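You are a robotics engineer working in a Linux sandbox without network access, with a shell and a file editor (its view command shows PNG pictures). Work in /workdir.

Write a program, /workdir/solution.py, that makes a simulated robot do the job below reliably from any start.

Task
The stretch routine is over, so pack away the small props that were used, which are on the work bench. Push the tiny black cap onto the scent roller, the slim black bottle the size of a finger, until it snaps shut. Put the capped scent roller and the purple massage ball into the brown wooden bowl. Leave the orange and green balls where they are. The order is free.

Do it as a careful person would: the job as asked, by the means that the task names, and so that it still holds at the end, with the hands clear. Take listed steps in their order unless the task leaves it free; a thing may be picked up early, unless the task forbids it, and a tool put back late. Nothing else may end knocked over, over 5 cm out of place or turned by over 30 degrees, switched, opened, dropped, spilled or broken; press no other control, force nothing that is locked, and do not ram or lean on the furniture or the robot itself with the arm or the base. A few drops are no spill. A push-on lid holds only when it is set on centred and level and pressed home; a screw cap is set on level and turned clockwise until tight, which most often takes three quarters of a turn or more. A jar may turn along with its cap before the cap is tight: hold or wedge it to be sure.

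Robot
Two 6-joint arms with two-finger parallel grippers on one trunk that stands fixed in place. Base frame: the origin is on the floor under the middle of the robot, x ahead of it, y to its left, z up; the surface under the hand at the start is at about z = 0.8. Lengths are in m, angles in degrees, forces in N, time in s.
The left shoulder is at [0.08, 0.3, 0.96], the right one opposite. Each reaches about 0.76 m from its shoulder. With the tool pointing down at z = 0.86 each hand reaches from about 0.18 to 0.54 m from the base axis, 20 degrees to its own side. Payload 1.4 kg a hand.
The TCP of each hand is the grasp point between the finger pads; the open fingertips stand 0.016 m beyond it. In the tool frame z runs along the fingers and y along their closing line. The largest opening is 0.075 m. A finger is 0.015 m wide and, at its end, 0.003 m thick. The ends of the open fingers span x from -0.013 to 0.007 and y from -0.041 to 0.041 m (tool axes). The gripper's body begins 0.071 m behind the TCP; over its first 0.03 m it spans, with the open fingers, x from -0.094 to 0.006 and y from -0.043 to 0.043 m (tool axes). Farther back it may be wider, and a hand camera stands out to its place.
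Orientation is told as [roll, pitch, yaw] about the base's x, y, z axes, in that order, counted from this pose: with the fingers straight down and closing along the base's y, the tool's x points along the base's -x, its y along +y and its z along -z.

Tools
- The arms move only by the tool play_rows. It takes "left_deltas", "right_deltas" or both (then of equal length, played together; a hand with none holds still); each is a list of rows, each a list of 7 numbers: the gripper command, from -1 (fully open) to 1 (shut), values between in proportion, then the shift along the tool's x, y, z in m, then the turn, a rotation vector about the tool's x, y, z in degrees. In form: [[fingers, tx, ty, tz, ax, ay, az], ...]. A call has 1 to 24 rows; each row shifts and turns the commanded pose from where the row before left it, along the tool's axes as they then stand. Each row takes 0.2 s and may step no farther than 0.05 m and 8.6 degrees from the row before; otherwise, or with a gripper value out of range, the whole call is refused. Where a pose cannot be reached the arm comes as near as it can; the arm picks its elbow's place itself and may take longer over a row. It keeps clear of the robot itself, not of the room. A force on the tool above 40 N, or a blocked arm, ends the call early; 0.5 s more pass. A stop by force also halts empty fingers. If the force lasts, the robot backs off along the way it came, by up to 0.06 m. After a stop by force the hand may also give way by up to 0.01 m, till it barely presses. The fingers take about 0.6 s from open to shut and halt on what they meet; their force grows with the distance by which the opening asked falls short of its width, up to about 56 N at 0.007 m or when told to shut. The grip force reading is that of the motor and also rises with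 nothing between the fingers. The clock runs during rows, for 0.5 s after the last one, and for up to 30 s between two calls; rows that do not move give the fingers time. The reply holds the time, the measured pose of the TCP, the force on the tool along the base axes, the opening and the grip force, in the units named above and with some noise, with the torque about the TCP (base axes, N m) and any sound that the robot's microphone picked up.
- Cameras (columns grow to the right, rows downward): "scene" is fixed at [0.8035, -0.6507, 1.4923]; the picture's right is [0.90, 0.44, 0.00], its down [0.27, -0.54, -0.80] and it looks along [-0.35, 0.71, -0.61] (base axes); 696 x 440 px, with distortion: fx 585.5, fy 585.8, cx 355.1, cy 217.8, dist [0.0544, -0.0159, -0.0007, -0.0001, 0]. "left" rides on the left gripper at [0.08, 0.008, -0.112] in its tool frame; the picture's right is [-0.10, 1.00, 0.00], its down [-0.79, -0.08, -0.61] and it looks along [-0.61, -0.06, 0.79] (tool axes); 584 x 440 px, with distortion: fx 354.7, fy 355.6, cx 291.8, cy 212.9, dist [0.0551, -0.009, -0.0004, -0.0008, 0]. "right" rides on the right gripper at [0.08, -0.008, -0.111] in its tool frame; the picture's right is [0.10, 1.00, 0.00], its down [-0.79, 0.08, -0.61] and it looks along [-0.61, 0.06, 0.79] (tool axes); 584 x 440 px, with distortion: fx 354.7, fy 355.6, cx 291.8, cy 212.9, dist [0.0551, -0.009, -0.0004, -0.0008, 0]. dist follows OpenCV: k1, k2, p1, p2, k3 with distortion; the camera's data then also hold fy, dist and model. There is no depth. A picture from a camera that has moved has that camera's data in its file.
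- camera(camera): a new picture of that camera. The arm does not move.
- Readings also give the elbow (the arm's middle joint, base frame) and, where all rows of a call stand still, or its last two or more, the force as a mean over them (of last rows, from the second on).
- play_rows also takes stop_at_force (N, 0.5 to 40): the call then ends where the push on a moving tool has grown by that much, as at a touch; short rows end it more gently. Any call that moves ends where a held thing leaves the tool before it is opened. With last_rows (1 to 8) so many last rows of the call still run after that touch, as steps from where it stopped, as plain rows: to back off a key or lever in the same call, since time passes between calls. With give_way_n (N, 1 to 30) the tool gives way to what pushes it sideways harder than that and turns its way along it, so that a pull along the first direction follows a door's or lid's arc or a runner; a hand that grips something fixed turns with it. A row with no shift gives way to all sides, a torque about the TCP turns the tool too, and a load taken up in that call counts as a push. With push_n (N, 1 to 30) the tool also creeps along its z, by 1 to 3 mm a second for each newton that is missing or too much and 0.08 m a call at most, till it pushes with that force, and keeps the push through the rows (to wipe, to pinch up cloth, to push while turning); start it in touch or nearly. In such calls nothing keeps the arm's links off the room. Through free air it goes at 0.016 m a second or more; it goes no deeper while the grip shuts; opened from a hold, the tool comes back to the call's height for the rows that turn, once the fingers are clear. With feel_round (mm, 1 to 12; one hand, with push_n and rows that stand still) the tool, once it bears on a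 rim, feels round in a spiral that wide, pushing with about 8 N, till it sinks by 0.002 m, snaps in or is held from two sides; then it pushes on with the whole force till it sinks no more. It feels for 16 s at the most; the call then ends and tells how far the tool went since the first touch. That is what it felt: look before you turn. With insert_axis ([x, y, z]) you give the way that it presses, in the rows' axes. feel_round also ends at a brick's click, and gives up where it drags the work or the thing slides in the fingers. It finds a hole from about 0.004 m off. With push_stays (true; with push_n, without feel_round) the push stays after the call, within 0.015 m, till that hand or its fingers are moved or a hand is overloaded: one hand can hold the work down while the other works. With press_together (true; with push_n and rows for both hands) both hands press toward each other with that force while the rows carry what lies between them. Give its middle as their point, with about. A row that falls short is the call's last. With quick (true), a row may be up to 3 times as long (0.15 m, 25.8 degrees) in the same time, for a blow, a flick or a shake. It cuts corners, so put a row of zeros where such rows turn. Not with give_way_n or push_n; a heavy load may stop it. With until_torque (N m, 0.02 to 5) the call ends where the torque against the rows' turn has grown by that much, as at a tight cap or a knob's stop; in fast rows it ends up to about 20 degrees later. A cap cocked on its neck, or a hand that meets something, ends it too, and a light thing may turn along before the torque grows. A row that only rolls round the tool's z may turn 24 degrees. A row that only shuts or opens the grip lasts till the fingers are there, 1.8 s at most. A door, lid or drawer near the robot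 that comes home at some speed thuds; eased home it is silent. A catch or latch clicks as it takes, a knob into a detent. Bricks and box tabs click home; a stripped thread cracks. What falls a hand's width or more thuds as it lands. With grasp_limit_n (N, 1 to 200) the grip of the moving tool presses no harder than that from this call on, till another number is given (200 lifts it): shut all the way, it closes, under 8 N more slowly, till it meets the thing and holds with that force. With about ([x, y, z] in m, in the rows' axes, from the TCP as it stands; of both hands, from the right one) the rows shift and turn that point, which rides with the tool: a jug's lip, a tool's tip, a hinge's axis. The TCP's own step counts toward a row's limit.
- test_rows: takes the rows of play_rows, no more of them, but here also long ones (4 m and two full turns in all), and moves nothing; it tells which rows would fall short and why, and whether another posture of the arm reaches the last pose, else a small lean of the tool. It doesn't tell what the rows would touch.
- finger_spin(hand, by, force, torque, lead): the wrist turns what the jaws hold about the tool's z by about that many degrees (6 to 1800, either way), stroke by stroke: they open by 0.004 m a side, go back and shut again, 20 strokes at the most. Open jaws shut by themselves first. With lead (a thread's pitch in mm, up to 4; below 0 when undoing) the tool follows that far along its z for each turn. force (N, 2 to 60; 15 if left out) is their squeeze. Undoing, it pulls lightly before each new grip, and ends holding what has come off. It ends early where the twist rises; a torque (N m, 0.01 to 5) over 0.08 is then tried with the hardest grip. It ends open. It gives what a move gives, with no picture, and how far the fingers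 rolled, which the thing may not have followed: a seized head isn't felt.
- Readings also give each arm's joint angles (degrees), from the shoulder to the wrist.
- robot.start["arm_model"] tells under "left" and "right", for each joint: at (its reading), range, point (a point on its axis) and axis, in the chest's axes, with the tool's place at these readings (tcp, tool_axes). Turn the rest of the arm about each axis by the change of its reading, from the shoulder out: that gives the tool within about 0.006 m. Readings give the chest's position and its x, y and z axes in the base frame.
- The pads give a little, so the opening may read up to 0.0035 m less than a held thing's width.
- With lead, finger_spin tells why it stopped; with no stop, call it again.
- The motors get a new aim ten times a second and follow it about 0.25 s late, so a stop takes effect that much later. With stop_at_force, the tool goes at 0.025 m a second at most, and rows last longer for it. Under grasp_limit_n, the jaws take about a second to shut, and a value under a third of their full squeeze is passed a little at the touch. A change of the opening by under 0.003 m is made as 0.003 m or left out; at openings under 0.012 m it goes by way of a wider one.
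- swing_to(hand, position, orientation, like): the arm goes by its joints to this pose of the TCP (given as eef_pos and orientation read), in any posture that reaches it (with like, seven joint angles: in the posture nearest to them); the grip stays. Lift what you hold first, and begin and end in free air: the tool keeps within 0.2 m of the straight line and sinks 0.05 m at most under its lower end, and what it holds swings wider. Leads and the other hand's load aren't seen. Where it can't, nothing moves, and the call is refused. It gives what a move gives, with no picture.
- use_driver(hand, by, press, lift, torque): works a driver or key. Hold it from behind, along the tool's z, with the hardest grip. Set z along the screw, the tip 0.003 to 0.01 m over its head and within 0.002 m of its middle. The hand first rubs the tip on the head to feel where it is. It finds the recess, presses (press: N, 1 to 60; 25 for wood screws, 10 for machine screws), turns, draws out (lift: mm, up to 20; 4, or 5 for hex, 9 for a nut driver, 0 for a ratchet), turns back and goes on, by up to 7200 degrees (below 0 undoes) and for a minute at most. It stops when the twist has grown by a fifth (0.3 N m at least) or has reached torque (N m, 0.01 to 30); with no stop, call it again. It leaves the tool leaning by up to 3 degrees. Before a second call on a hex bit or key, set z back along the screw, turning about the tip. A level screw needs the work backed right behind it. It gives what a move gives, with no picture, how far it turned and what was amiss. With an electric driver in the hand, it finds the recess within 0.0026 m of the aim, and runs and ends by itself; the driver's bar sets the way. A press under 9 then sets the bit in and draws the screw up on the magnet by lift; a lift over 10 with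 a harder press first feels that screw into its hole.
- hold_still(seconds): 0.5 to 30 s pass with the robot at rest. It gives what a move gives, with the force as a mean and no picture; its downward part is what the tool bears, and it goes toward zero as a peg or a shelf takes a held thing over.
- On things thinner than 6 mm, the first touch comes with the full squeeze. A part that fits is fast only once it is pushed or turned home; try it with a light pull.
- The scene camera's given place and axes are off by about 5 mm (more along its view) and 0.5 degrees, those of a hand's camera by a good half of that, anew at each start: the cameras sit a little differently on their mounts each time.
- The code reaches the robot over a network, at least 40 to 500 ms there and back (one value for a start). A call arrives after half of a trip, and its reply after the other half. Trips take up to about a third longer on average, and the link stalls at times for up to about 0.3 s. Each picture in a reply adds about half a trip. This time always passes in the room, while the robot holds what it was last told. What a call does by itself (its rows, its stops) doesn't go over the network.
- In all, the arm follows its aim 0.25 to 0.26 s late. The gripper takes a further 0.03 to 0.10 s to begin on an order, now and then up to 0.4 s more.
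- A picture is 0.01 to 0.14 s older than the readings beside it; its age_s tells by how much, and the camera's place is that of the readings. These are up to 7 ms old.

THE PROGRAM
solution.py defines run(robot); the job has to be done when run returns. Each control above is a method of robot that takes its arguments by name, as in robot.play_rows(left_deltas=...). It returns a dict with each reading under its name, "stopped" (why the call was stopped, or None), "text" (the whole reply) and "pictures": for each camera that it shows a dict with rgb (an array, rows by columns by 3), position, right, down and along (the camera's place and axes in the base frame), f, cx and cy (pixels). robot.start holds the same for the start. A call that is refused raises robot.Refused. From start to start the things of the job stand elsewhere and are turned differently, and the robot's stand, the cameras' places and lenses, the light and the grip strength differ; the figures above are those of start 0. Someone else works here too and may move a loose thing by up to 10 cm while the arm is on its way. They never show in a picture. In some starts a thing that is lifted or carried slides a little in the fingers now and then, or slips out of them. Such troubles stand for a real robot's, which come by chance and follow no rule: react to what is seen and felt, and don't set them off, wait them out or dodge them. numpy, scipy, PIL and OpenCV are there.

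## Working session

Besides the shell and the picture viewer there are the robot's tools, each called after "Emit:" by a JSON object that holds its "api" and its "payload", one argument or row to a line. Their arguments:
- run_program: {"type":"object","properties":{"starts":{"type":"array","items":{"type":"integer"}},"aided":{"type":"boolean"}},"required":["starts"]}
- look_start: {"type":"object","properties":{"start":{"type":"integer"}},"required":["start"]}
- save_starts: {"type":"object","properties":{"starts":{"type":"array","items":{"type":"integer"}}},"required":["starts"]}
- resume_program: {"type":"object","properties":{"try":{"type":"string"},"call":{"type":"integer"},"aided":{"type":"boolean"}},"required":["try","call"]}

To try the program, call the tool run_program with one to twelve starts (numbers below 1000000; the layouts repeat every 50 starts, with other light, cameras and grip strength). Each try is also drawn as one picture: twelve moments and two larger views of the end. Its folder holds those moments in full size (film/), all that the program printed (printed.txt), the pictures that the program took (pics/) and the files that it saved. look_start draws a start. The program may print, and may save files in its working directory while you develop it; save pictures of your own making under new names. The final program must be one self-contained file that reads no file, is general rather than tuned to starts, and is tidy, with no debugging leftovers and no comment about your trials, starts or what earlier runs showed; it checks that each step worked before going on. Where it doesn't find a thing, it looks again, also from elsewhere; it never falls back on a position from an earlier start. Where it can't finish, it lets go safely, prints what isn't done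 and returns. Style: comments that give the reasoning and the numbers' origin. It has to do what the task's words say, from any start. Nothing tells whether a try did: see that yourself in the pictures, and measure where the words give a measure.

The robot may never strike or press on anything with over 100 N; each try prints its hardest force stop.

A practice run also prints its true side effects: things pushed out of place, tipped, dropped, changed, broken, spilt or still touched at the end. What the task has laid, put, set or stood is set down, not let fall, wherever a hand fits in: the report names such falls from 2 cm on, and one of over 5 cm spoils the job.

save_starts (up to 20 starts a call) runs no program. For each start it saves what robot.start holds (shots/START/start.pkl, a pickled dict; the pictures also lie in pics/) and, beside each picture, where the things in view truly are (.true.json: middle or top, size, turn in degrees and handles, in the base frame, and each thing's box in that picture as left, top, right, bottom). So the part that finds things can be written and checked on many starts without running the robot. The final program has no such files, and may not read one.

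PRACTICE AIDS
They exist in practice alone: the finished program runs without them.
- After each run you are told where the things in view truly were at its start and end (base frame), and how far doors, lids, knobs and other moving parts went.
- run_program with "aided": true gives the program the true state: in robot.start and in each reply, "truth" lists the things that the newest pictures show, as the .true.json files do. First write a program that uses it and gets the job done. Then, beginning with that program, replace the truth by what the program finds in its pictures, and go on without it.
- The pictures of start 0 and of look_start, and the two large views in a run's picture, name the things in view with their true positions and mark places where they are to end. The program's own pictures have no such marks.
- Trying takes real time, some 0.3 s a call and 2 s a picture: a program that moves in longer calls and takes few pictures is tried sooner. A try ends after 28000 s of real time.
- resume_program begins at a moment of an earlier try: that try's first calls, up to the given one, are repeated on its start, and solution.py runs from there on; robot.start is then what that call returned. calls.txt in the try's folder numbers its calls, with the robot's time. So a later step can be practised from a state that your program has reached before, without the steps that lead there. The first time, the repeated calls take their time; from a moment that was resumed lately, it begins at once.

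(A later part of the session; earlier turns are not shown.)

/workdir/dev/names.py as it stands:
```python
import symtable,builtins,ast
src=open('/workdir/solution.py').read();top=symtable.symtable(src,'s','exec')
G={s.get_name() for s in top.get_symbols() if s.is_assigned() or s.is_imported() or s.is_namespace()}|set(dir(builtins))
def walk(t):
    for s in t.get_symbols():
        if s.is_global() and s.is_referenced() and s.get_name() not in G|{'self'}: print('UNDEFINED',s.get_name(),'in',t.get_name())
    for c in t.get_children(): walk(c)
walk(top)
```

```bash
cd /workdir && ls && ls src dev runs && wc -l src/*.py && cat dev/build.sh && cat src/10_head.py src/20_shot.py
```

```text
dev
pics
runs
shots
solution.py
src
start0
dev:
an1.py
an2.py
an3.py
an4.py
an5.py
an6.py
base0.py
build.sh
e2.py
e3.py
e4.py
e5.py
lib.py
mont.py
names.py
t1.py
t10.py
t11.py
t12.py
t13.py
t14.py
t15.py
t16.py
t17.py
t18.py
t19.py
t2.py
t20.py
t21.py
t3.py
t4.py
t5.py
t6.py
t7.py
t8.py
t9.py
v.sh
wrap.py
x_lay.py

runs:
003_start0
004_start14
004_start17
004_start7
004_start8
005_start20
006_start2
007_start12
007_start6
008_start0
008_start9
009_start0
010_start0
011_start11
011_start2
011_start23
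011_start9
012_start11
012_start2
012_start23
012_start4
012_start5
012_start9
013_start1
013_start18
013_start24
013_start32
013_start39
013_start5
014_start0
015_start0
015_start6

src:
10_head.py
20_shot.py
30_survey.py
40_rods.py
50_round.py
55_plan.py
60_arm.py
70_job.py
  200 src/10_head.py
  213 src/20_shot.py
  227 src/30_survey.py
  121 src/40_rods.py
   77 src/50_round.py
  182 src/55_plan.py
  160 src/60_arm.py
  471 src/70_job.py
 1651 total
#!/bin/bash
# build.sh [final | extra.py]
cd /workdir
if [ "$1" = final ]; then cat src/*.py | grep -v '# DEV$' > solution.py; else cat src/*.py $1 dev/wrap.py > solution.py; fi
python3 -c "compile(open('solution.py').read(),'s','exec')"
python3 dev/names.py
"""Cap the scent roller, then put it and the purple massage ball into the wooden bowl.

The motors' readings are degrees off and the cap has about a millimetre of play on the
roller's neck, so each hand works from its own camera: matching the bench's wood grain
from picture to picture gives the camera's true pose, and the things are measured against
that. Lengths are in m; angles are in radians unless a name or comment says degrees.
"""
import itertools
from collections import Counter, namedtuple

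import cv2
import numpy as np
from scipy.spatial.transform import Rotation

BENCH_Z = 0.8
UP = np.array([0.0, 0.0, 1.0])

# The things' sizes; a length runs along the axis that is upright when the thing stands.
Kind = namedtuple("Kind", "name radius length")
ROD_RADIUS = 0.0068
CAP = Kind("cap", ROD_RADIUS, 0.021)
ROLLER = Kind("scent roller", ROD_RADIUS, 0.042)    # up to its shoulder
NECK = Kind("neck", 0.0045, 0.006)                  # the metal tip, which the cap swallows
CAPPED = Kind("capped scent roller", ROD_RADIUS, ROLLER.length + CAP.length)
BALL = Kind("purple ball", 0.0315, 0.063)
BALL_WEIGHT = 1.45                                  # in N, by how far it bends the wrist
BOWL = Kind("bowl", 0.091, 0.057)
BOWL_FLOOR = 0.006
BOWL_INSIDE = [0.053, 0.073, 0.085], [BOWL_FLOOR, 0.022, BOWL.length]   # radii and heights
BOWL_OUTSIDE = [0.054, 0.077, BOWL.radius], [0.0, 0.018, BOWL.length]

FULL_GAP = 0.075
ROW_TIME = 0.2

# Things are sought in the stretch of bench that the arms can reach, and a little beyond.
SEARCH_X = (0.15, 0.95)
SEARCH_Y = (-0.55, 0.55)


class Setback(Exception):
    """A step did not work out; the job looks at the bench afresh and goes on from there."""


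def unit(v):
    return v / np.linalg.norm(v, axis=-1, keepdims=True)


def turn(rotvec):
    return cv2.Rodrigues(np.asarray(rotvec, float))[0]


def rotvec(matrix):
    return Rotation.from_matrix(matrix).as_rotvec()


def flat_distance(a, b):
    return np.linalg.norm((np.asarray(a) - b)[..., :2], axis=-1)


def at_height(point, height):
    return np.array([point[0], point[1], BENCH_Z + height])


def level(angles):
    """Level unit vectors at these angles from the base's x."""
    return np.stack([np.cos(angles), np.sin(angles), np.zeros_like(angles)], axis=-1)


def grid(xs, ys, height):
    """Points at a height over the bench, indexed by x and then y."""
    x, y = np.meshgrid(xs, ys, indexing="ij")
    return np.stack([x, y, np.full_like(x, BENCH_Z + height)], axis=-1)


def in_search_area(point):
    return SEARCH_X[0] < point[0] < SEARCH_X[1] and SEARCH_Y[0] < point[1] < SEARCH_Y[1]


def circle(count):
    return np.arange(count) * 2 * np.pi / count


TOOL_DOWN = np.diag([-1.0, 1.0, -1.0])


def attitude(heading, pitch):
    """Tool axes with a level closing line, the fingers leaning `pitch` towards `heading`."""
    return turn(UP * heading) @ turn([0.0, -pitch, 0.0]) @ TOOL_DOWN


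class Thing:
    """A thing at a place. `axis` points to its top."""

    def __init__(self, kind, centre, axis=UP):
        self.kind, self.centre, self.axis = kind, np.asarray(centre, float), axis

    @classmethod
    def standing(cls, kind, place):
        return cls(kind, at_height(place, kind.length / 2))

    @property
    def foot(self):
        return self.centre - self.axis * self.kind.length / 2

    @property
    def top(self):
        return self.centre + self.axis * self.kind.length / 2

    @property
    def stands(self):
        return abs(self.axis[2]) > 0.9

    def seen_from(self, position, axes):
        """The thing in the axes of a tool at this pose."""
        return Thing(self.kind, (self.centre - position) @ axes, self.axis @ axes)

    def carried_to(self, position, axes):
        """The reverse of `seen_from`."""
        return Thing(self.kind, position + axes @ self.centre, axes @ self.axis)

    def squared(self, closing):
        """The thing as fingers that close along this line will turn it."""
        return Thing(self.kind, self.centre, unit(self.axis - closing * (self.axis @ closing)))

    def surface(self):
        """Rings of points on a rod or the ball."""
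        ring = level(circle(12))[:, :2] @ np.linalg.svd([self.axis])[2][1:]
        along = np.linspace(-1, 1, 7)
        width = np.ones_like(along)
        if self.kind is BALL:
            along, width = np.sin(along * np.pi / 2), np.cos(along * np.pi / 2)
        return np.vstack([self.centre + a * self.kind.length / 2 * self.axis
                          + w * self.kind.radius * ring for a, w in zip(along, width)])


# ---------------------------------------------------------------- kinematics

class Chain:
    """One arm's kinematics as its motors read them."""

    JOINTS = [0, 1, 3, 4, 5, 6]     # the third of the seven readings is a dummy

    def __init__(self, model, chest):
        self.home = np.radians(model["at"])[self.JOINTS]
        self.low, self.high = np.radians(model["range"])[self.JOINTS].T
        self.points = np.array(model["point"])[self.JOINTS] + chest
        self.axes = unit(np.array(model["axis"])[self.JOINTS])
        self.home_position = np.array(model["tcp"]) + chest
        self.home_axes = Rotation.from_matrix(np.array(model["tool_axes"]).T).as_matrix()

        foot, shoulder, elbow, fourth, fifth, sixth = self.points
        wrist = sixth + self.axes[5] * ((fifth - sixth) @ self.axes[5])
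        links = np.diff([shoulder, elbow, fourth, wrist], axis=0)
        self.lengths = np.linalg.norm(links, axis=1)
        self.wrist = (wrist - self.home_position) @ self.home_axes
        self.shoulder = flat_distance(shoulder, foot), shoulder[2] - foot[2]
        self.straight_elbow = self.home[2] - np.arccos(unit(links[0]) @ unit(links[1]))

    def forward(self, q):
        """The tool's position and axes, and the Jacobian (shift over turn)."""
        rot, shift, axes, points = np.eye(3), np.zeros(3), [], []
        for axis, point, angle in zip(self.axes, self.points, q - self.home):
            axes.append(rot @ axis)
            points.append(rot @ point + shift)
            rot = rot @ turn(axis * angle)
            shift = points[-1] - rot @ point
        position = rot @ self.home_position + shift
        jacobian = np.vstack([np.cross(axes, position - np.array(points)).T, np.array(axes).T])
        return position, rot @ self.home_axes, jacobian

    def inverse(self, position, axes, least_bend=0.0):
        """The joint angles for poses (any number at once), and whether each can be reached.

        The first joint swings the arm's plane through the wrist, where the last two axes
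        meet. Those two and the sum of the three parallel joints are then Euler angles, and
        shoulder and elbow follow from the cosine rule.
        """
        wrist = position + axes @ self.wrist - self.points[0]
        heading = np.arctan2(wrist[..., 1], wrist[..., 0])
        ahead, left, up = (np.einsum("...i,...ij->j...", direction, axes @ TOOL_DOWN)
                           for direction in (level(heading), level(heading + np.pi / 2), UP))
        dip = np.arctan2(ahead[2], up[2])
        upper, fore, hand = self.lengths
        out = np.hypot(wrist[..., 0], wrist[..., 1]) + hand * np.sin(dip) - self.shoulder[0]
        rise = wrist[..., 2] + hand * np.cos(dip) - self.shoulder[1]
        bend = np.arccos(np.clip((out ** 2 + rise ** 2 - upper ** 2 - fore ** 2)
                                 / (2 * upper * fore), -1, np.cos(least_bend)))
        shoulder = np.arctan2(out, rise) - np.arctan2(fore * np.sin(bend),
                                                      upper + fore * np.cos(bend))
        elbow = bend + self.straight_elbow
        mirror = self.axes[0, 2]    # the left arm counts its sideways joints the other way
        q = np.stack([mirror * heading, shoulder, elbow, np.pi + dip - shoulder - elbow,
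                      np.arccos(np.clip(-mirror * left[2], -1, 1)),
                      -mirror * np.arctan2(left[0], left[1])], axis=-1)
        # A pose only counts as reached with room left for corrections and for pushing.
        room = np.minimum(q - self.low, self.high - q).min(axis=-1)
        return (np.clip(q, self.low, self.high),
                (room > np.radians(4)) & (bend > 1.01 * least_bend))


# ---------------------------------------------------------------- pictures

def blur(image, sigma):
    return cv2.GaussianBlur(image, (0, 0), sigma)


def sample(image, pixels, outside=0.0):
    """The image's values at an array of (column, row) positions."""
    where = np.asarray(pixels, np.float32)
    values = cv2.remap(image, where.reshape(-1, where.shape[-2], 2), None, cv2.INTER_LINEAR,
                       borderValue=outside)
    return values.reshape(where.shape[:-1] + image.shape[2:])


def hues(colour):
    """Redness and yellowness of colours, as log ratios that brightness does not change.

    Grain and shadow deepen red-over-green by 0.4 of green-over-blue; redness leaves that out.
    """
    red, green, blue = np.moveaxis(np.log(colour), -1, 0)
    return red - green - 0.4 * (green - blue), green - blue


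class Shot:
    """A picture with its camera. `origin` and `axes` hold the best known pose.

    Colours are told relative to the bare bench, which takes out the camera's cast.
    """

    def __init__(self, picture, first=None):
        self.rgb = np.asarray(picture["rgb"])
        self.origin = np.array(picture["position"], float)
        self.axes = Rotation.from_matrix(
            np.array([picture["right"], picture["down"], picture["along"]]).T).as_matrix()
        self.focal = picture["f"]
        self.matrix = np.array([[self.focal, 0.0, picture["cx"]],
                                [0.0, picture.get("fy", self.focal), picture["cy"]],
                                [0.0, 0.0, 1.0]])
        self.distortion = np.array(picture.get("dist", np.zeros(5)), float)
        self.value = blur(self.rgb.astype(np.float32), 0.6).max(axis=2)
        self.own_hand = np.zeros(self.value.shape, np.uint8)

        colour = blur(self.rgb.astype(np.float32) + 4, 1.2)
        self.wood_colour = self._wood_colour(colour, first)
        self.wood_value = self.wood_colour.max()
        self.red, self.yellow = hues(colour / self.wood_colour)
        bench = (self.red > -0.15) & (self.red < 0.055) & (np.abs(self.yellow - 0.04) < 0.21)
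        lit = (bench & (colour[..., 1] > 0.55 * self.wood_colour[1])).astype(np.uint8)
        square = np.ones((5, 5), np.uint8)
        self.wood = cv2.erode(cv2.morphologyEx(lit, cv2.MORPH_CLOSE, square), square)
        self.bench = (bench & (self.value > 0.3 * self.wood_value)).astype(np.uint8)
        # Not the bench, not the grey robot, and neither the ball's purple nor the bowl's brown.
        grey = (self.red > -0.2) & (self.red < 0.04) & (self.yellow < 0.0)
        purple = (self.red > 0.25) & (self.yellow < -0.62) & (self.red < -0.9 * self.yellow)
        self.brown = (self.yellow > -0.1) & (self.yellow < 0.5) & (np.abs(self.red) < 0.21)
        self.purple = purple.astype(np.uint8)
        self.foreign = (~(bench | grey | purple | self.brown)).astype(np.uint8)

    def _wood_colour(self, colour, first):
        """The bench's colour. A camera's cast stays as its first shot has it; brightness varies."""
        if first:
            red, yellow = hues(colour / first.wood_colour)
            wood = (np.abs(red) < 0.03) & (np.abs(yellow) < 0.08) & (colour[..., 1] > 70)
            return np.median(colour[wood], axis=0) if wood.sum() > 500 else first.wood_colour
        middle = self.project(grid(np.linspace(0.42, 0.7, 9), np.linspace(-0.4, 0.4, 17), 0.0))
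        hull = cv2.convexHull(middle.reshape(-1, 2).astype(np.int32))
        colour = colour[cv2.fillConvexPoly(np.zeros_like(self.own_hand), hull, 1) > 0]
        red, yellow = hues(colour)
        warm = (np.abs(red) < 0.3) & (yellow > 0.12) & (yellow < 0.7) & (colour[..., 1] > 70)
        # The bowl and the cork blocks are warm too, but redder.
        return np.median(colour[warm & (red < np.percentile(red[warm], 30) + 0.05)], axis=0)

    def project(self, points):
        """Pixels of points; far off the picture for those behind or beside the camera."""
        local = (points - self.origin) @ self.axes
        depth = np.maximum(local[..., 2], 1e-3)
        x, y = local[..., 0] / depth, local[..., 1] / depth
        r2 = np.minimum(x * x + y * y, 2.0)     # the lens model only holds inside the picture
        k1, k2, p1, p2, k3 = self.distortion
        gain = 1 + r2 * (k1 + r2 * (k2 + r2 * k3))
        tilt = np.where(r2 < 2.0, 2 * (p1 * y + p2 * x), 0.0)
        bent = np.stack([x * (gain + tilt) + p2 * r2, y * (gain + tilt) + p1 * r2], axis=-1)
        return np.clip(bent * self.matrix.diagonal()[:2] + self.matrix[:2, 2], -5000, 5000)

    def rays(self, pixels):
        flat = cv2.undistortPoints(np.asarray(pixels, float).reshape(-1, 1, 2),
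                                   self.matrix, self.distortion)[:, 0]
        return unit(np.c_[flat, np.ones(len(flat))]) @ self.axes.T

    def on_level(self, pixels, height):
        """Where the pixels' rays meet the level that lies `height` over the bench."""
        rays = self.rays(pixels)
        reach = (BENCH_Z + height - self.origin[2]) / np.minimum(rays[:, 2], -1e-3)
        return self.origin + rays * reach[:, None]

    def hide(self, points):
        """Mark the hull of these points as covered by the robot."""
        hull = cv2.convexHull(np.round(self.project(points)).astype(np.int32))
        cv2.fillConvexPoly(self.own_hand, hull, 1)
        cv2.polylines(self.own_hand, [hull], True, 1, thickness=4)
        for mask in (self.wood, self.bench, self.foreign):
            mask[self.own_hand > 0] = 0

    def shows(self, points):
        """Which points lie in the picture and off the camera's own hand."""
        return sample(self.own_hand, self.project(np.atleast_2d(points)), outside=1) == 0

    def edges(self, points, outward, reach, image=None, least_step=None):
        """Seek a dark-to-light edge within `reach` pixels of each point of an outline.

        Gives the outward directions in the picture, the edges' distances along them, and
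        which points have such an edge at all.
        """
        if image is None:
            # Black against lit or shaded wood rises by well over a twentieth of the wood's
            # brightness a pixel; the grain, and black against the grey fingers, do not.
            image, least_step = np.minimum(self.value, self.wood_value), 0.07 * self.wood_value
        pixels = self.project(points)
        normals = unit(self.project(points + 1e-4 * outward) - pixels + 1e-12)
        steps = np.arange(-reach - 1, reach + 1.01, 0.5)
        lines = pixels[:, None] + normals[:, None] * steps[:, None]
        profile = sample(image, lines, outside=np.nan)
        rise = np.nan_to_num(profile[:, 2:] - profile[:, :-2])
        best = rise[:, 1:-1].argmax(axis=1) + 1
        before, peak, after = (rise[np.arange(len(rise)), best + k] for k in (-1, 0, 1))
        between = 0.5 * (before - after) / np.minimum(before - 2 * peak + after, -1e-6)
        found = (peak > least_step) & (peak >= np.maximum(before, after))
        return normals, steps[best + 1] + 0.5 * np.clip(between, -1, 1), found

    def sensitivity(self, points, normals):
        """Pixels that outline points move along their normals per metre in x, y and z."""
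        pixels = self.project(points)
        return np.stack([((self.project(points + 1e-4 * e) - pixels) * normals).sum(axis=1) / 1e-4
                         for e in np.eye(3)], axis=1)


def robust_step(design, misses, scale, pull, spread):
    """One reweighted least-squares step; `pull` leads back to a prior of that `spread`."""
    weighted = design.T / (1 + (misses / scale) ** 2)
    prior = np.asarray(spread, float) ** -2.0
    return np.linalg.solve(weighted @ design + np.diag(prior), weighted @ misses + prior * pull)


# ---------------------------------------------------------------- the gripper's shape

# A finger is a triangular blade. Its sections, measured on pictures taken by the other
# hand: (z, far x, near x, thickness) in tool axes.
FINGER_SECTIONS = np.array([[0.016, -0.005, 0.006, 0.0025],
                            [-0.010, -0.028, 0.006, 0.0074],
                            [-0.031, -0.047, 0.006, 0.017],
                            [-0.047, -0.070, 0.006, 0.024],
                            [-0.055, -0.094, 0.006, 0.027],
                            [-0.072, -0.094, 0.006, 0.028]])


def section_corners(section, gap, side):
    z, far, near, thickness = section
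    return np.array([[x, side * (gap / 2 + t), z] for x in (far, near) for t in (0.0, thickness)])


def draw_own_hand(shot, position, axes, gap):
    """Mark where the gripper at this pose covers the picture of its own camera."""
    pieces = [np.vstack([section_corners(a, gap, side), section_corners(b, gap, side)])
              for a, b in itertools.pairwise(FINGER_SECTIONS) for side in (-1, 1)]
    pieces.append(np.array(list(itertools.product((-0.094, 0.006), (-0.048, 0.048),
                                                  (-0.062, -0.10)))))
    for piece in pieces:
        shot.hide(position + piece @ axes.T)


def finger_section(z):
    return [np.interp(-z, -FINGER_SECTIONS[:, 0], column) for column in FINGER_SECTIONS.T[1:]]


def hand_points(*gaps):
    """Points on the hand, in tool axes, with the fingers at each of these openings."""
    points = []
    for z in (0.016, 0.008, 0.0, -0.01, -0.02, -0.031, -0.043, -0.055):
        far, near, thickness = finger_section(z)
        xs = np.linspace(far, near, 2 + int((near - far) / 0.016))
        ys = [side * (gap / 2 + t) for side in (-1, 1) for gap in gaps for t in (0.0, thickness)]
        points += itertools.product(xs, ys, [z])
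    # The gripper's body, the wrist, the camera's strut and the camera.
    points += itertools.product(np.linspace(-0.094, 0.006, 6), np.linspace(-0.055, 0.055, 7),
                                [-0.066])
    points += itertools.product([-0.094, -0.044, 0.006], [-0.045, 0.0, 0.045], [-0.1, -0.14, -0.18])
    points += itertools.product([0.02, 0.04, 0.06], [-0.012, 0.012], [-0.108])
    points += itertools.product([0.078, 0.102], [-0.024, -0.008, 0.008, 0.024], [-0.113, -0.137])
    return np.array(points)


def finger_offset(shot, position, axes, gap):
    """How far the open fingers appear from their nominal place, in tool axes.

    The camera sits some millimetres off its mount; this is that error, reversed.
    """
    points, outward = [], []
    for side in (-1, 1):
        for z in np.linspace(0.012, -0.006, 8):
            far, near, thickness = finger_section(z)
            points += [[far, side * gap / 2, z], [near, side * (gap / 2 + thickness), z]]
            outward += [[0, -side, 0], [0, side, 0]]
        points += [[0.0055, side * (gap / 2 + t), 0.0155] for t in (0.0008, 0.0012, 0.0016)]
        outward += [[0.8, 0, 0.6]] * 3
    points, outward = position + np.array(points) @ axes.T, np.array(outward) @ axes.T
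    shift = np.zeros(3)
    for reach in (24, 24, 16, 8, 4, 2, 2):
        normals, misses, found = shot.edges(points + shift, outward, reach)
        design = shot.sensitivity(points + shift, normals)
        shift += robust_step(design[found], misses[found], reach / 2, -shift, [0.003] * 3)
    return shift @ axes
```

```bash
cd /workdir && cat src/30_survey.py src/40_rods.py src/50_round.py
```

```text
# ---------------------------------------------------------------- where a hand truly is

class TopView:
    """A shot's wood grain, drawn from above on a grid that all shots share."""

    CELL = 0.001
    HALF_PATCH = 14
    STRIDE = 16
    NODES = np.stack(np.meshgrid(np.arange(10, 68), np.arange(-42, 43), indexing="ij"),
                     axis=-1).reshape(-1, 2) * STRIDE

    @classmethod
    def place(cls, cells):
        cells = np.asarray(cells, float)
        return np.concatenate([cells * cls.CELL, np.full(cells.shape[:-1] + (1,), BENCH_Z)], -1)

    @classmethod
    def coverage(cls, shot):
        """The grid nodes that a shot shows as wood, at no more than 3.5 mm to a pixel."""
        points = cls.place(cls.NODES)
        height = max(shot.origin[2] - BENCH_Z, 1e-3)
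        footprint = ((points - shot.origin) ** 2).sum(axis=1) / (height * shot.focal)
        return (sample(shot.wood, shot.project(points)) > 0) & (footprint < 0.0035)

    def __init__(self, shot, nodes, margin):
        self.corner = nodes.min(axis=0) - margin
        rows, columns = nodes.max(axis=0) + margin + 1 - self.corner
        pixels = shot.project(self.place(np.indices((rows, columns)).transpose(1, 2, 0)
                                         + self.corner))
        grey = np.log(blur(shot.rgb.astype(np.float32).mean(axis=2) + 4, 0.7))
        self.mask = sample(shot.wood, pixels).astype(np.float32)
        grain = sample(grey, pixels) * self.mask
        # The band from 1 to 3.5 mm keeps the grain and drops the arms' soft shadows.
        fine, coarse = (blur(grain, s) / (blur(self.mask, s) + 1e-6) for s in (1.0, 3.5))
        self.grain = (fine - coarse) * self.mask

    def around(self, image, node, half):
        i, j = node - self.corner
        return image[i - half:i + half + 1, j - half:j + half + 1]


def match_patch(patch, window):
    """A patch's shift from the middle of a window, with its weight matrix, or None."""
    scores = cv2.matchTemplate(window, patch, cv2.TM_CCOEFF_NORMED)
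    best = np.array(np.unravel_index(scores.argmax(), scores.shape))
    if scores.max() < 0.7 or best.min() == 0 or best.max() == len(scores) - 1:
        return None
    shift = best - (len(scores) - 1) / 2
    slopes = np.stack([g.ravel() for g in np.gradient(patch)]).astype(float)
    structure = slopes @ slopes.T + 1e-6 * np.eye(2)
    for _ in range(4):
        row, column = shift + (len(window) - 1) / 2
        other = cv2.getRectSubPix(window, patch.shape, (column, row))
        rest = (patch - other * np.linalg.norm(patch) / (np.linalg.norm(other) + 1e-9)).ravel()
        shift = shift + np.clip(0.8 * np.linalg.solve(structure, slopes @ rest), -1, 1)
    # Straight grain tells nothing along itself; the structure tensor weighs that in. About
    # 25 neighbouring cells share their noise, and no match is trusted below 0.05 cells.
    covariance = np.linalg.inv(structure) * 25 * rest.var() + 0.05 ** 2 * np.eye(2)
    return shift, np.linalg.cholesky(np.linalg.inv(covariance)).T / TopView.CELL


def match_grain(first, second, reach):
    """Rays of two shots (camera axes) to the same spots of grain, with weights, or None."""
    nodes = TopView.NODES[TopView.coverage(first) & TopView.coverage(second)]
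    if len(nodes) < 12:
        return None
    half = TopView.HALF_PATCH
    a, b = (TopView(shot, nodes, half + reach) for shot in (first, second))
    nodes = [n for n in nodes if all(v.around(v.mask, n, half + 1).all() for v in (a, b))]
    nodes = nodes[::1 + len(nodes) // 160]
    matches = []
    for node in nodes:
        match = match_patch(a.around(a.grain, node, half), b.around(b.grain, node, half + reach))
        if match:
            matches.append(((TopView.place(node) - first.origin) @ first.axes,
                            (TopView.place(node + match[0]) - second.origin) @ second.axes,
                            match[1]))
    if len(matches) < max(8, 0.4 * len(nodes)):
        return None
    return [np.array(column) for column in zip(*matches)]


def bench_hits(shot, rays):
    rays = rays @ shot.axes.T
    return shot.origin + rays * ((BENCH_Z - shot.origin[2]) / rays[:, 2:])


def hit_jacobian(shot, hits):
    """How the hits move on the bench as the camera shifts and turns."""
    rays = hits - shot.origin
    slide = np.zeros((len(rays), 2, 3))
    slide[:, 0, 0] = slide[:, 1, 1] = 1.0
    slide[:, :, 2] = -rays[:, :2] / rays[:, 2:]
    return np.concatenate([slide, np.cross(rays[:, None], slide)], axis=2)


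class Survey:
    """Fits the poses of one hand's shots, and with them the errors of its arm.

    The errors are six joint offsets, a tilt of the arm's foot about x and y, and a shift of
    the tool at the home pose. Mean (the sag under gravity) and spread come from calibrating
    such arms against the bench; they leave about 1.2 mm and 0.2 degrees of play a shot.
    """

    ERROR_MEAN = np.r_[np.radians([0, 1.1, 0, 0, 0, 0, 0, -1.25]), np.zeros(3)]
    ERROR_SPREAD = np.r_[np.radians([0.4, 0.5, 0.8, 3.5, 1.5, 3.0, 0.3, 0.4]), [0.002] * 3]
    PLAY = np.repeat([0.0012, np.radians(0.2)], 3)

    def __init__(self, chain, picture):
        self.chain = chain
        self.errors = self.ERROR_MEAN.copy()
        self.shots, self.joints, self.links = [], [], {}
        shot = Shot(picture)
        self.read_mount = (shot.origin - chain.home_position) @ chain.home_axes
        self.mount = self.read_mount
        self.mount_axes = chain.home_axes.T @ shot.axes
        self.mount_offsets = []

    def _frame(self, errors):
        tilt = turn([errors[6], errors[7], 0.0])
        home = self.chain.forward(self.chain.home + errors[:6])[0]
        return tilt, self.chain.home_position + errors[8:] - tilt @ home

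    def tool_pose(self, q, errors=None):
        """The tool's true pose at these joint readings."""
        errors = self.errors if errors is None else errors
        tilt, shift = self._frame(errors)
        position, axes, _ = self.chain.forward(q + errors[:6])
        return tilt @ position + shift, tilt @ axes

    def joints_for(self, position, axes):
        """The joint readings that truly give a pose, and whether it can be reached."""
        tilt, shift = self._frame(self.errors)
        # With a straighter elbow, the joints' friction reads as a force that stops the arm.
        q, reached = self.chain.inverse((position - shift) @ tilt, tilt.T @ axes, np.radians(20))
        return q - self.errors[:6], reached

    def tool_in(self, shot):
        """The tool's pose as this shot has it."""
        axes = shot.axes @ self.mount_axes.T
        return shot.origin - axes @ self.mount, axes

    def _camera_pose(self, q, errors):
        position, axes = self.tool_pose(q, errors)
        return position + axes @ self.mount, axes @ self.mount_axes

    def is_tied(self, shot):
        """Whether the shot's pose rests on the grain and not on the readings alone."""
        return any(self.shots[k] is shot for pair in self.links for k in pair)

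    def add(self, picture, gap):
        shot = Shot(picture, self.shots[0] if self.shots else None)
        axes = shot.axes @ self.mount_axes.T
        position = shot.origin - axes @ self.read_mount
        if gap > 0.9 * FULL_GAP and len(self.mount_offsets) < 5:
            self.mount_offsets.append(finger_offset(shot, position, axes, gap))
            self.mount = self.read_mount - np.median(self.mount_offsets, axis=0)
        q = self.chain.inverse(position, axes)[0]
        shot.origin, shot.axes = self._camera_pose(q, self.errors)
        draw_own_hand(shot, *self.tool_in(shot), gap)
        self.shots.append(shot)
        self.joints.append(q)
        # While the arm's errors are unknown the grain may lie 2 cm off; later a few mm.
        settled = len(self.links) >= 8
        if settled:
            self._link(8)
        if not (settled and self.is_tied(shot)):
            self._link(20)
            self._link(6)
        return shot

    def _link(self, reach):
        """Match the newest shot with the one before it and the two that overlap it most."""
        new = len(self.shots) - 1
        seen = TopView.coverage(self.shots[new])
        overlap = [(seen & TopView.coverage(shot)).sum() for shot in self.shots[:new]]
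        for old in {*np.argsort(overlap)[-2:], *range(new)[-1:]}:
            self.links.pop((old, new), None)
            matches = match_grain(self.shots[old], self.shots[new], reach)
            if matches:
                self.links[old, new] = matches
        self._adjust()

    def _adjust(self):
        """Bundle adjustment of all camera poses and the arm's errors."""
        count = len(self.errors)
        size = count + 6 * len(self.shots)

        def slots(k):
            return count + 6 * k + np.arange(6)

        def offset(pose, other):
            return np.r_[pose[0] - other[0], rotvec(pose[1] @ other[1].T)]

        by_errors = []
        for q in self.joints:
            pose = self._camera_pose(q, self.errors)
            by_errors.append(np.array([offset(self._camera_pose(q, self.errors + 1e-4 * e), pose)
                                       for e in np.eye(count)]).T / 1e-4)
        for outlier in (30, 10, 5, 2, 2, 2):    # in standard deviations of a match
            normal, gradient = np.zeros((size, size)), np.zeros(size)

            def include(index, design, misses):
                normal[np.ix_(index, index)] += design.T @ design
                gradient[index] += design.T @ misses

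            include(np.arange(count), np.diag(1 / self.ERROR_SPREAD),
                    (self.errors - self.ERROR_MEAN) / self.ERROR_SPREAD)
            for k, (shot, q) in enumerate(zip(self.shots, self.joints)):
                misses = offset((shot.origin, shot.axes), self._camera_pose(q, self.errors))
                include(np.r_[:count, slots(k)],
                        np.c_[-by_errors[k], np.eye(6)] / self.PLAY[:, None], misses / self.PLAY)
            for (i, j), (rays_a, rays_b, weights) in self.links.items():
                a, b = self.shots[i], self.shots[j]
                hits = bench_hits(a, rays_a)
                misses = (weights @ (hits - bench_hits(b, rays_b))[:, :2, None])[..., 0]
                design = weights @ np.concatenate([hit_jacobian(a, hits),
                                                   -hit_jacobian(b, hits)], axis=2)
                trust = (1 + (misses ** 2).sum(axis=1) / outlier ** 2) ** -0.5
                include(np.r_[slots(i), slots(j)], (design * trust[:, None, None]).reshape(-1, 12),
                        (misses * trust[:, None]).ravel())
            step = -np.linalg.solve(normal, gradient)
            self.errors = self.errors + step[:count]
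            for shot, move in zip(self.shots, step[count:].reshape(-1, 6)):
                shot.origin, shot.axes = shot.origin + move[:3], turn(move[3:]) @ shot.axes


# ---------------------------------------------------------------- the cap and the roller

def outline(rod, eye):
    """Points on a rod's silhouette and the outward directions there."""
    view = eye - rod.centre
    across = view - rod.axis * (view @ rod.axis)
    front, side = unit(across), unit(np.cross(rod.axis, across))
    graze = np.arccos(min(1.0, ROD_RADIUS / np.linalg.norm(across)))

    def radial(angles):
        return np.outer(np.cos(angles), front) + np.outer(np.sin(angles), side)

    points, outward = [], []
    along = np.arange(0.0015, rod.kind.length - 0.001, 0.0015)
    for normal in radial([-graze, graze]):
        points.append(rod.foot + np.outer(along, rod.axis) + ROD_RADIUS * normal)
        outward.append(np.tile(normal, (len(along), 1)))
    for end, face in ((rod.foot, -rod.axis), (rod.top, rod.axis)):
        # An end that faces the eye is outlined by its far rim, the other by its near rim.
        angles = np.linspace(-1.2, 1.2, 11) + (np.pi if (eye - end) @ face > 0 else 0.0)
        normals = radial(angles)
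        rim = end + ROD_RADIUS * normals
        out = unit(np.cross(np.cross(rod.axis, normals), rim - eye))
        points.append(rim)
        outward.append(out * np.sign((out * (normals + face)).sum(axis=1))[:, None])
    points, outward = np.vstack(points), np.vstack(outward)
    if rod.kind is ROLLER and (eye - rod.top) @ rod.axis > 0:
        # The bright neck hides the middle of the shoulder's far rim.
        keep = (np.abs((points - rod.top) @ side) > NECK.radius + 0.001) | (
            (points - rod.top) @ rod.axis < -0.0005)
        points, outward = points[keep], outward[keep]
    return points, outward


# The ways in which a rod may be off, each a shift and a turn of one standard deviation.
STANDING = np.diag([0.01, 0.01, 0, 0, 0, 0])[:2]
LYING = np.vstack([STANDING, [0, 0, 0, 0, 0, 0.5]])


def fit_rod(shot, rod, freedom=None, reaches=(6, 3, 2, 2)):
    """The rod moved onto its edges in a shot, and the share of its outline that lies on them.

    Outline behind the camera's own fingers does not count, unless little else is left.
    """
    if freedom is None:
        freedom = STANDING if rod.stands else LYING
    # The last unknown is how many pixels blur takes off a dark shape all round (0.1 to 0.6).
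    start, amounts = rod, np.zeros(len(freedom) + 1)
    for reach in (*reaches, 0):
        points, outward = outline(rod, shot.origin)
        normals, misses, found = shot.edges(points, outward, reach or 2)
        misses += 0.3 + 0.1 * amounts[-1]
        shown = shot.shows(points)
        found &= shown
        if reach:
            shift = shot.sensitivity(points, normals)
            design = np.c_[np.c_[shift, np.cross(points - rod.centre, shift)] @ freedom.T,
                           np.full(len(points), -0.1)]
            amounts += robust_step(design[found], misses[found], reach ** 2 / 6, -amounts,
                                   np.ones(len(amounts)))
            move = amounts[:-1] @ freedom
            rod = Thing(rod.kind, start.centre + move[:3], turn(move[3:]) @ start.axis)
    # The rims are rounded by about 0.5 mm, which shows from close by.
    slack = 0.6 + 0.0003 * shot.focal / np.linalg.norm(rod.centre - shot.origin)
    return rod, (found & (np.abs(misses) < slack)).sum() / max(shown.sum(), 0.4 * len(points))


def dark_blobs(shot):
    """The pixels of each dark spot that is about as large as a rod."""
    # A rod in full light has half the bench's brightness; a shadow or the bowl may be as dark.
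    for darkness in (0.55, 0.4, 0.25):
        dark = (shot.value < darkness * shot.wood_value) & (shot.own_hand == 0)
        count, labels, stats, middles = cv2.connectedComponentsWithStats(dark.astype(np.uint8))
        for k in range(1, count):
            place = shot.on_level(middles[k], 0.015)[0]
            pixel = np.linalg.norm(place - shot.origin) / shot.focal
            # From half of a rod's end to twice the capped roller's side.
            if in_search_area(place) and 0.7e-4 < stats[k, cv2.CC_STAT_AREA] * pixel ** 2 < 18e-4:
                yield np.argwhere(labels == k)[:, ::-1]


def wood_around(shot, rod):
    """The share of a rod's surroundings that has the colour of the bench or the bowl."""
    points, outward = outline(rod, shot.origin)
    points = points + outward * (0.001 + 2 * np.linalg.norm(rod.centre - shot.origin) / shot.focal)
    red, yellow, value = (sample(image, shot.project(points))
                          for image in (shot.red, shot.yellow, shot.value))
    wooden = (yellow > -0.2) & (np.abs(red) < 0.21) & (value > 0.28 * shot.wood_value)
    shown = shot.shows(points)
    return (wooden & shown).sum() / max(shown.sum(), 0.8 * len(points))


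def find_rods(shot, kinds):
    """The best match in a shot for a rod of each of these kinds, where there is one."""
    matches = []
    for pixels, kind in itertools.product(dark_blobs(shot), kinds):
        flat = shot.on_level(pixels, ROD_RADIUS)
        longest = np.linalg.eigh(np.cov(flat.T))[1][:, -1]
        guesses = [Thing(kind, shot.on_level(pixels.mean(axis=0), kind.length / 2)[0])]
        # The cap is too stubby for its blob's long axis to tell how it lies.
        guesses += [Thing(kind, flat.mean(axis=0), turn(UP * angle) @ longest)
                    for angle in ((0.0, 0.8, -0.8, 1.6) if kind is CAP else (0.0,))]
        for guess in guesses:
            if wood_around(shot, guess) > 0.3:
                rod, on_edges = fit_rod(shot, guess)
                # From afar a standing rod fits as well as one that lies along the view, and
                # the cap nearly fits the roller's end: the likelier one gets a head start.
                matches.append((on_edges * wood_around(shot, rod) + 0.06 * rod.stands
                                + 0.03 * (kind is not CAP), rod))
                trace2(kind.name, rod.stands, round(on_edges, 2), round(wood_around(shot, rod), 2), rod.centre)  # DEV
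    best, taken = {}, []
    for score, rod in sorted(matches, key=lambda match: -match[0]):
        hull = cv2.convexHull(shot.project(outline(rod, shot.origin)[0]).astype(np.float32))
        if score > 0.75 and not any(cv2.intersectConvexConvex(hull, other)[0]
                                    > 0.3 * cv2.contourArea(hull) for other in taken):
            taken.append(hull)
            best.setdefault(rod.kind, rod)
            rod.score = score  # DEV
    return best


# ---------------------------------------------------------------- the ball and the bowl

def find_ball(shot, hand=None):
    """The purple ball on the bench, or else between the fingers of a hand at this pose."""
    best, best_share = None, 0.3    # a third of its outline is enough to place it
    steps = np.mgrid[-50:51, -50:51].reshape(2, -1).T * 0.001
    purple = cv2.morphologyEx(shot.purple, cv2.MORPH_OPEN, np.ones((3, 3)))
    for contour in cv2.findContours(purple, cv2.RETR_EXTERNAL, cv2.CHAIN_APPROX_NONE)[0]:
        pixels = contour[::1 + len(contour) // 150, 0]
        if hand:
            centres = hand[0] + 0.6 * steps @ hand[1].T[::2]
        else:
            centres = shot.on_level(pixels.mean(axis=0), BALL.radius) + steps @ np.eye(2, 3)
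        if len(contour) < 20 or not in_search_area(centres.mean(axis=0)):
            continue
        rays, to_centres = shot.rays(pixels), centres - shot.origin
        beside = np.sqrt(np.maximum((to_centres ** 2).sum(axis=1)[:, None]
                                    - (to_centres @ rays.T) ** 2, 0.0)) - BALL.radius
        # Where something hides the ball its outline runs inside the disc, but never outside.
        k = np.abs(np.clip(beside, -0.003, 0.01)).sum(axis=1).argmin()
        grazing = pixels[np.abs(beside[k]) < 0.003] - shot.project(centres[k])
        share = len(np.unique(np.arctan2(*grazing.T) // (np.pi / 12))) / 24
        if share > best_share and beside[k].max() < 0.008:
            best, best_share = Thing(BALL, centres[k]), share
    return best


def bowl_outline(shot, foot):
    """Points on the bowl's silhouette and the outward directions there."""
    radial = np.tile(level(circle(144)), (3, 1))
    radii, heights = np.repeat(BOWL_OUTSIDE, 144, axis=1)[..., None]
    points = foot + radii * radial + heights * UP
    hull = cv2.convexHull(shot.project(points).astype(np.float32), returnPoints=False)[:, 0]
    points = points[hull]
    outward = unit(np.cross(np.cross(UP, radial[hull]), points - shot.origin))
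    away = points - at_height(foot, BOWL.length / 2)
    return points, outward * np.sign((outward * away).sum(axis=1))[:, None]


def fit_bowl(shot, brown, guess):
    """The bowl moved from a guessed place onto the edge of the brown, or None."""
    foot = at_height(guess, 0.0)
    for slack in (0.02, 0.02, 0.012, 0.006, 0.004, 0.003):
        points, outward = bowl_outline(shot, foot)
        reach = 2 + int(slack * shot.focal / np.linalg.norm(foot - shot.origin))
        normals, misses, found = shot.edges(points, outward, reach, -brown, 0.15)
        shown = shot.shows(points) & (sample(shot.purple, shot.project(points)) == 0)
        found &= shown
        design = shot.sensitivity(points, normals)[found, :2]
        foot[:2] += robust_step(design, misses[found], reach / 2, 0.0, [0.01] * 2)
    # The pink timer is as red as the bowl, but it is less yellow than the bench.
    yellow = sample(shot.yellow, shot.project(points - 0.005 * outward))[found]
    trace2('bowl', found.sum(), shown.sum(), foot)  # DEV
    if found.sum() < max(36, 0.55 * shown.sum()) or np.mean(yellow > 0.05) < 0.3:
        return None
    return Thing.standing(BOWL, foot)


def find_bowl(shot, known=None):
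    """The bowl, sought first where it is known to have been, or None."""
    # The bowl is 0.1 to 0.17 redder than the bench, the cork blocks about half of that.
    brown = np.where(shot.brown, np.clip((shot.red - 0.08) / 0.05, -1, 1), -1)
    bowl = known and fit_bowl(shot, brown, known.centre)
    if bowl:
        return bowl
    cell = 0.004
    cells = grid(np.arange(*SEARCH_X, cell), np.arange(*SEARCH_Y, cell), BOWL.length)
    from_above = sample(brown * (shot.brown & (shot.own_hand == 0)), shot.project(cells))
    radius = np.hypot(*np.mgrid[-29:30, -29:30]) * cell - BOWL.radius
    kernel = np.select([radius < -0.025, radius < 0.0, radius < 0.022], [0.4, 1.0, -1.0])
    scores = cv2.filter2D(from_above, -1, kernel / np.abs(kernel).sum(),
                          borderType=cv2.BORDER_CONSTANT)
    if scores.max() < 0.1:
        return None
    return fit_bowl(shot, brown, cells.reshape(-1, 3)[scores.argmax()])
```

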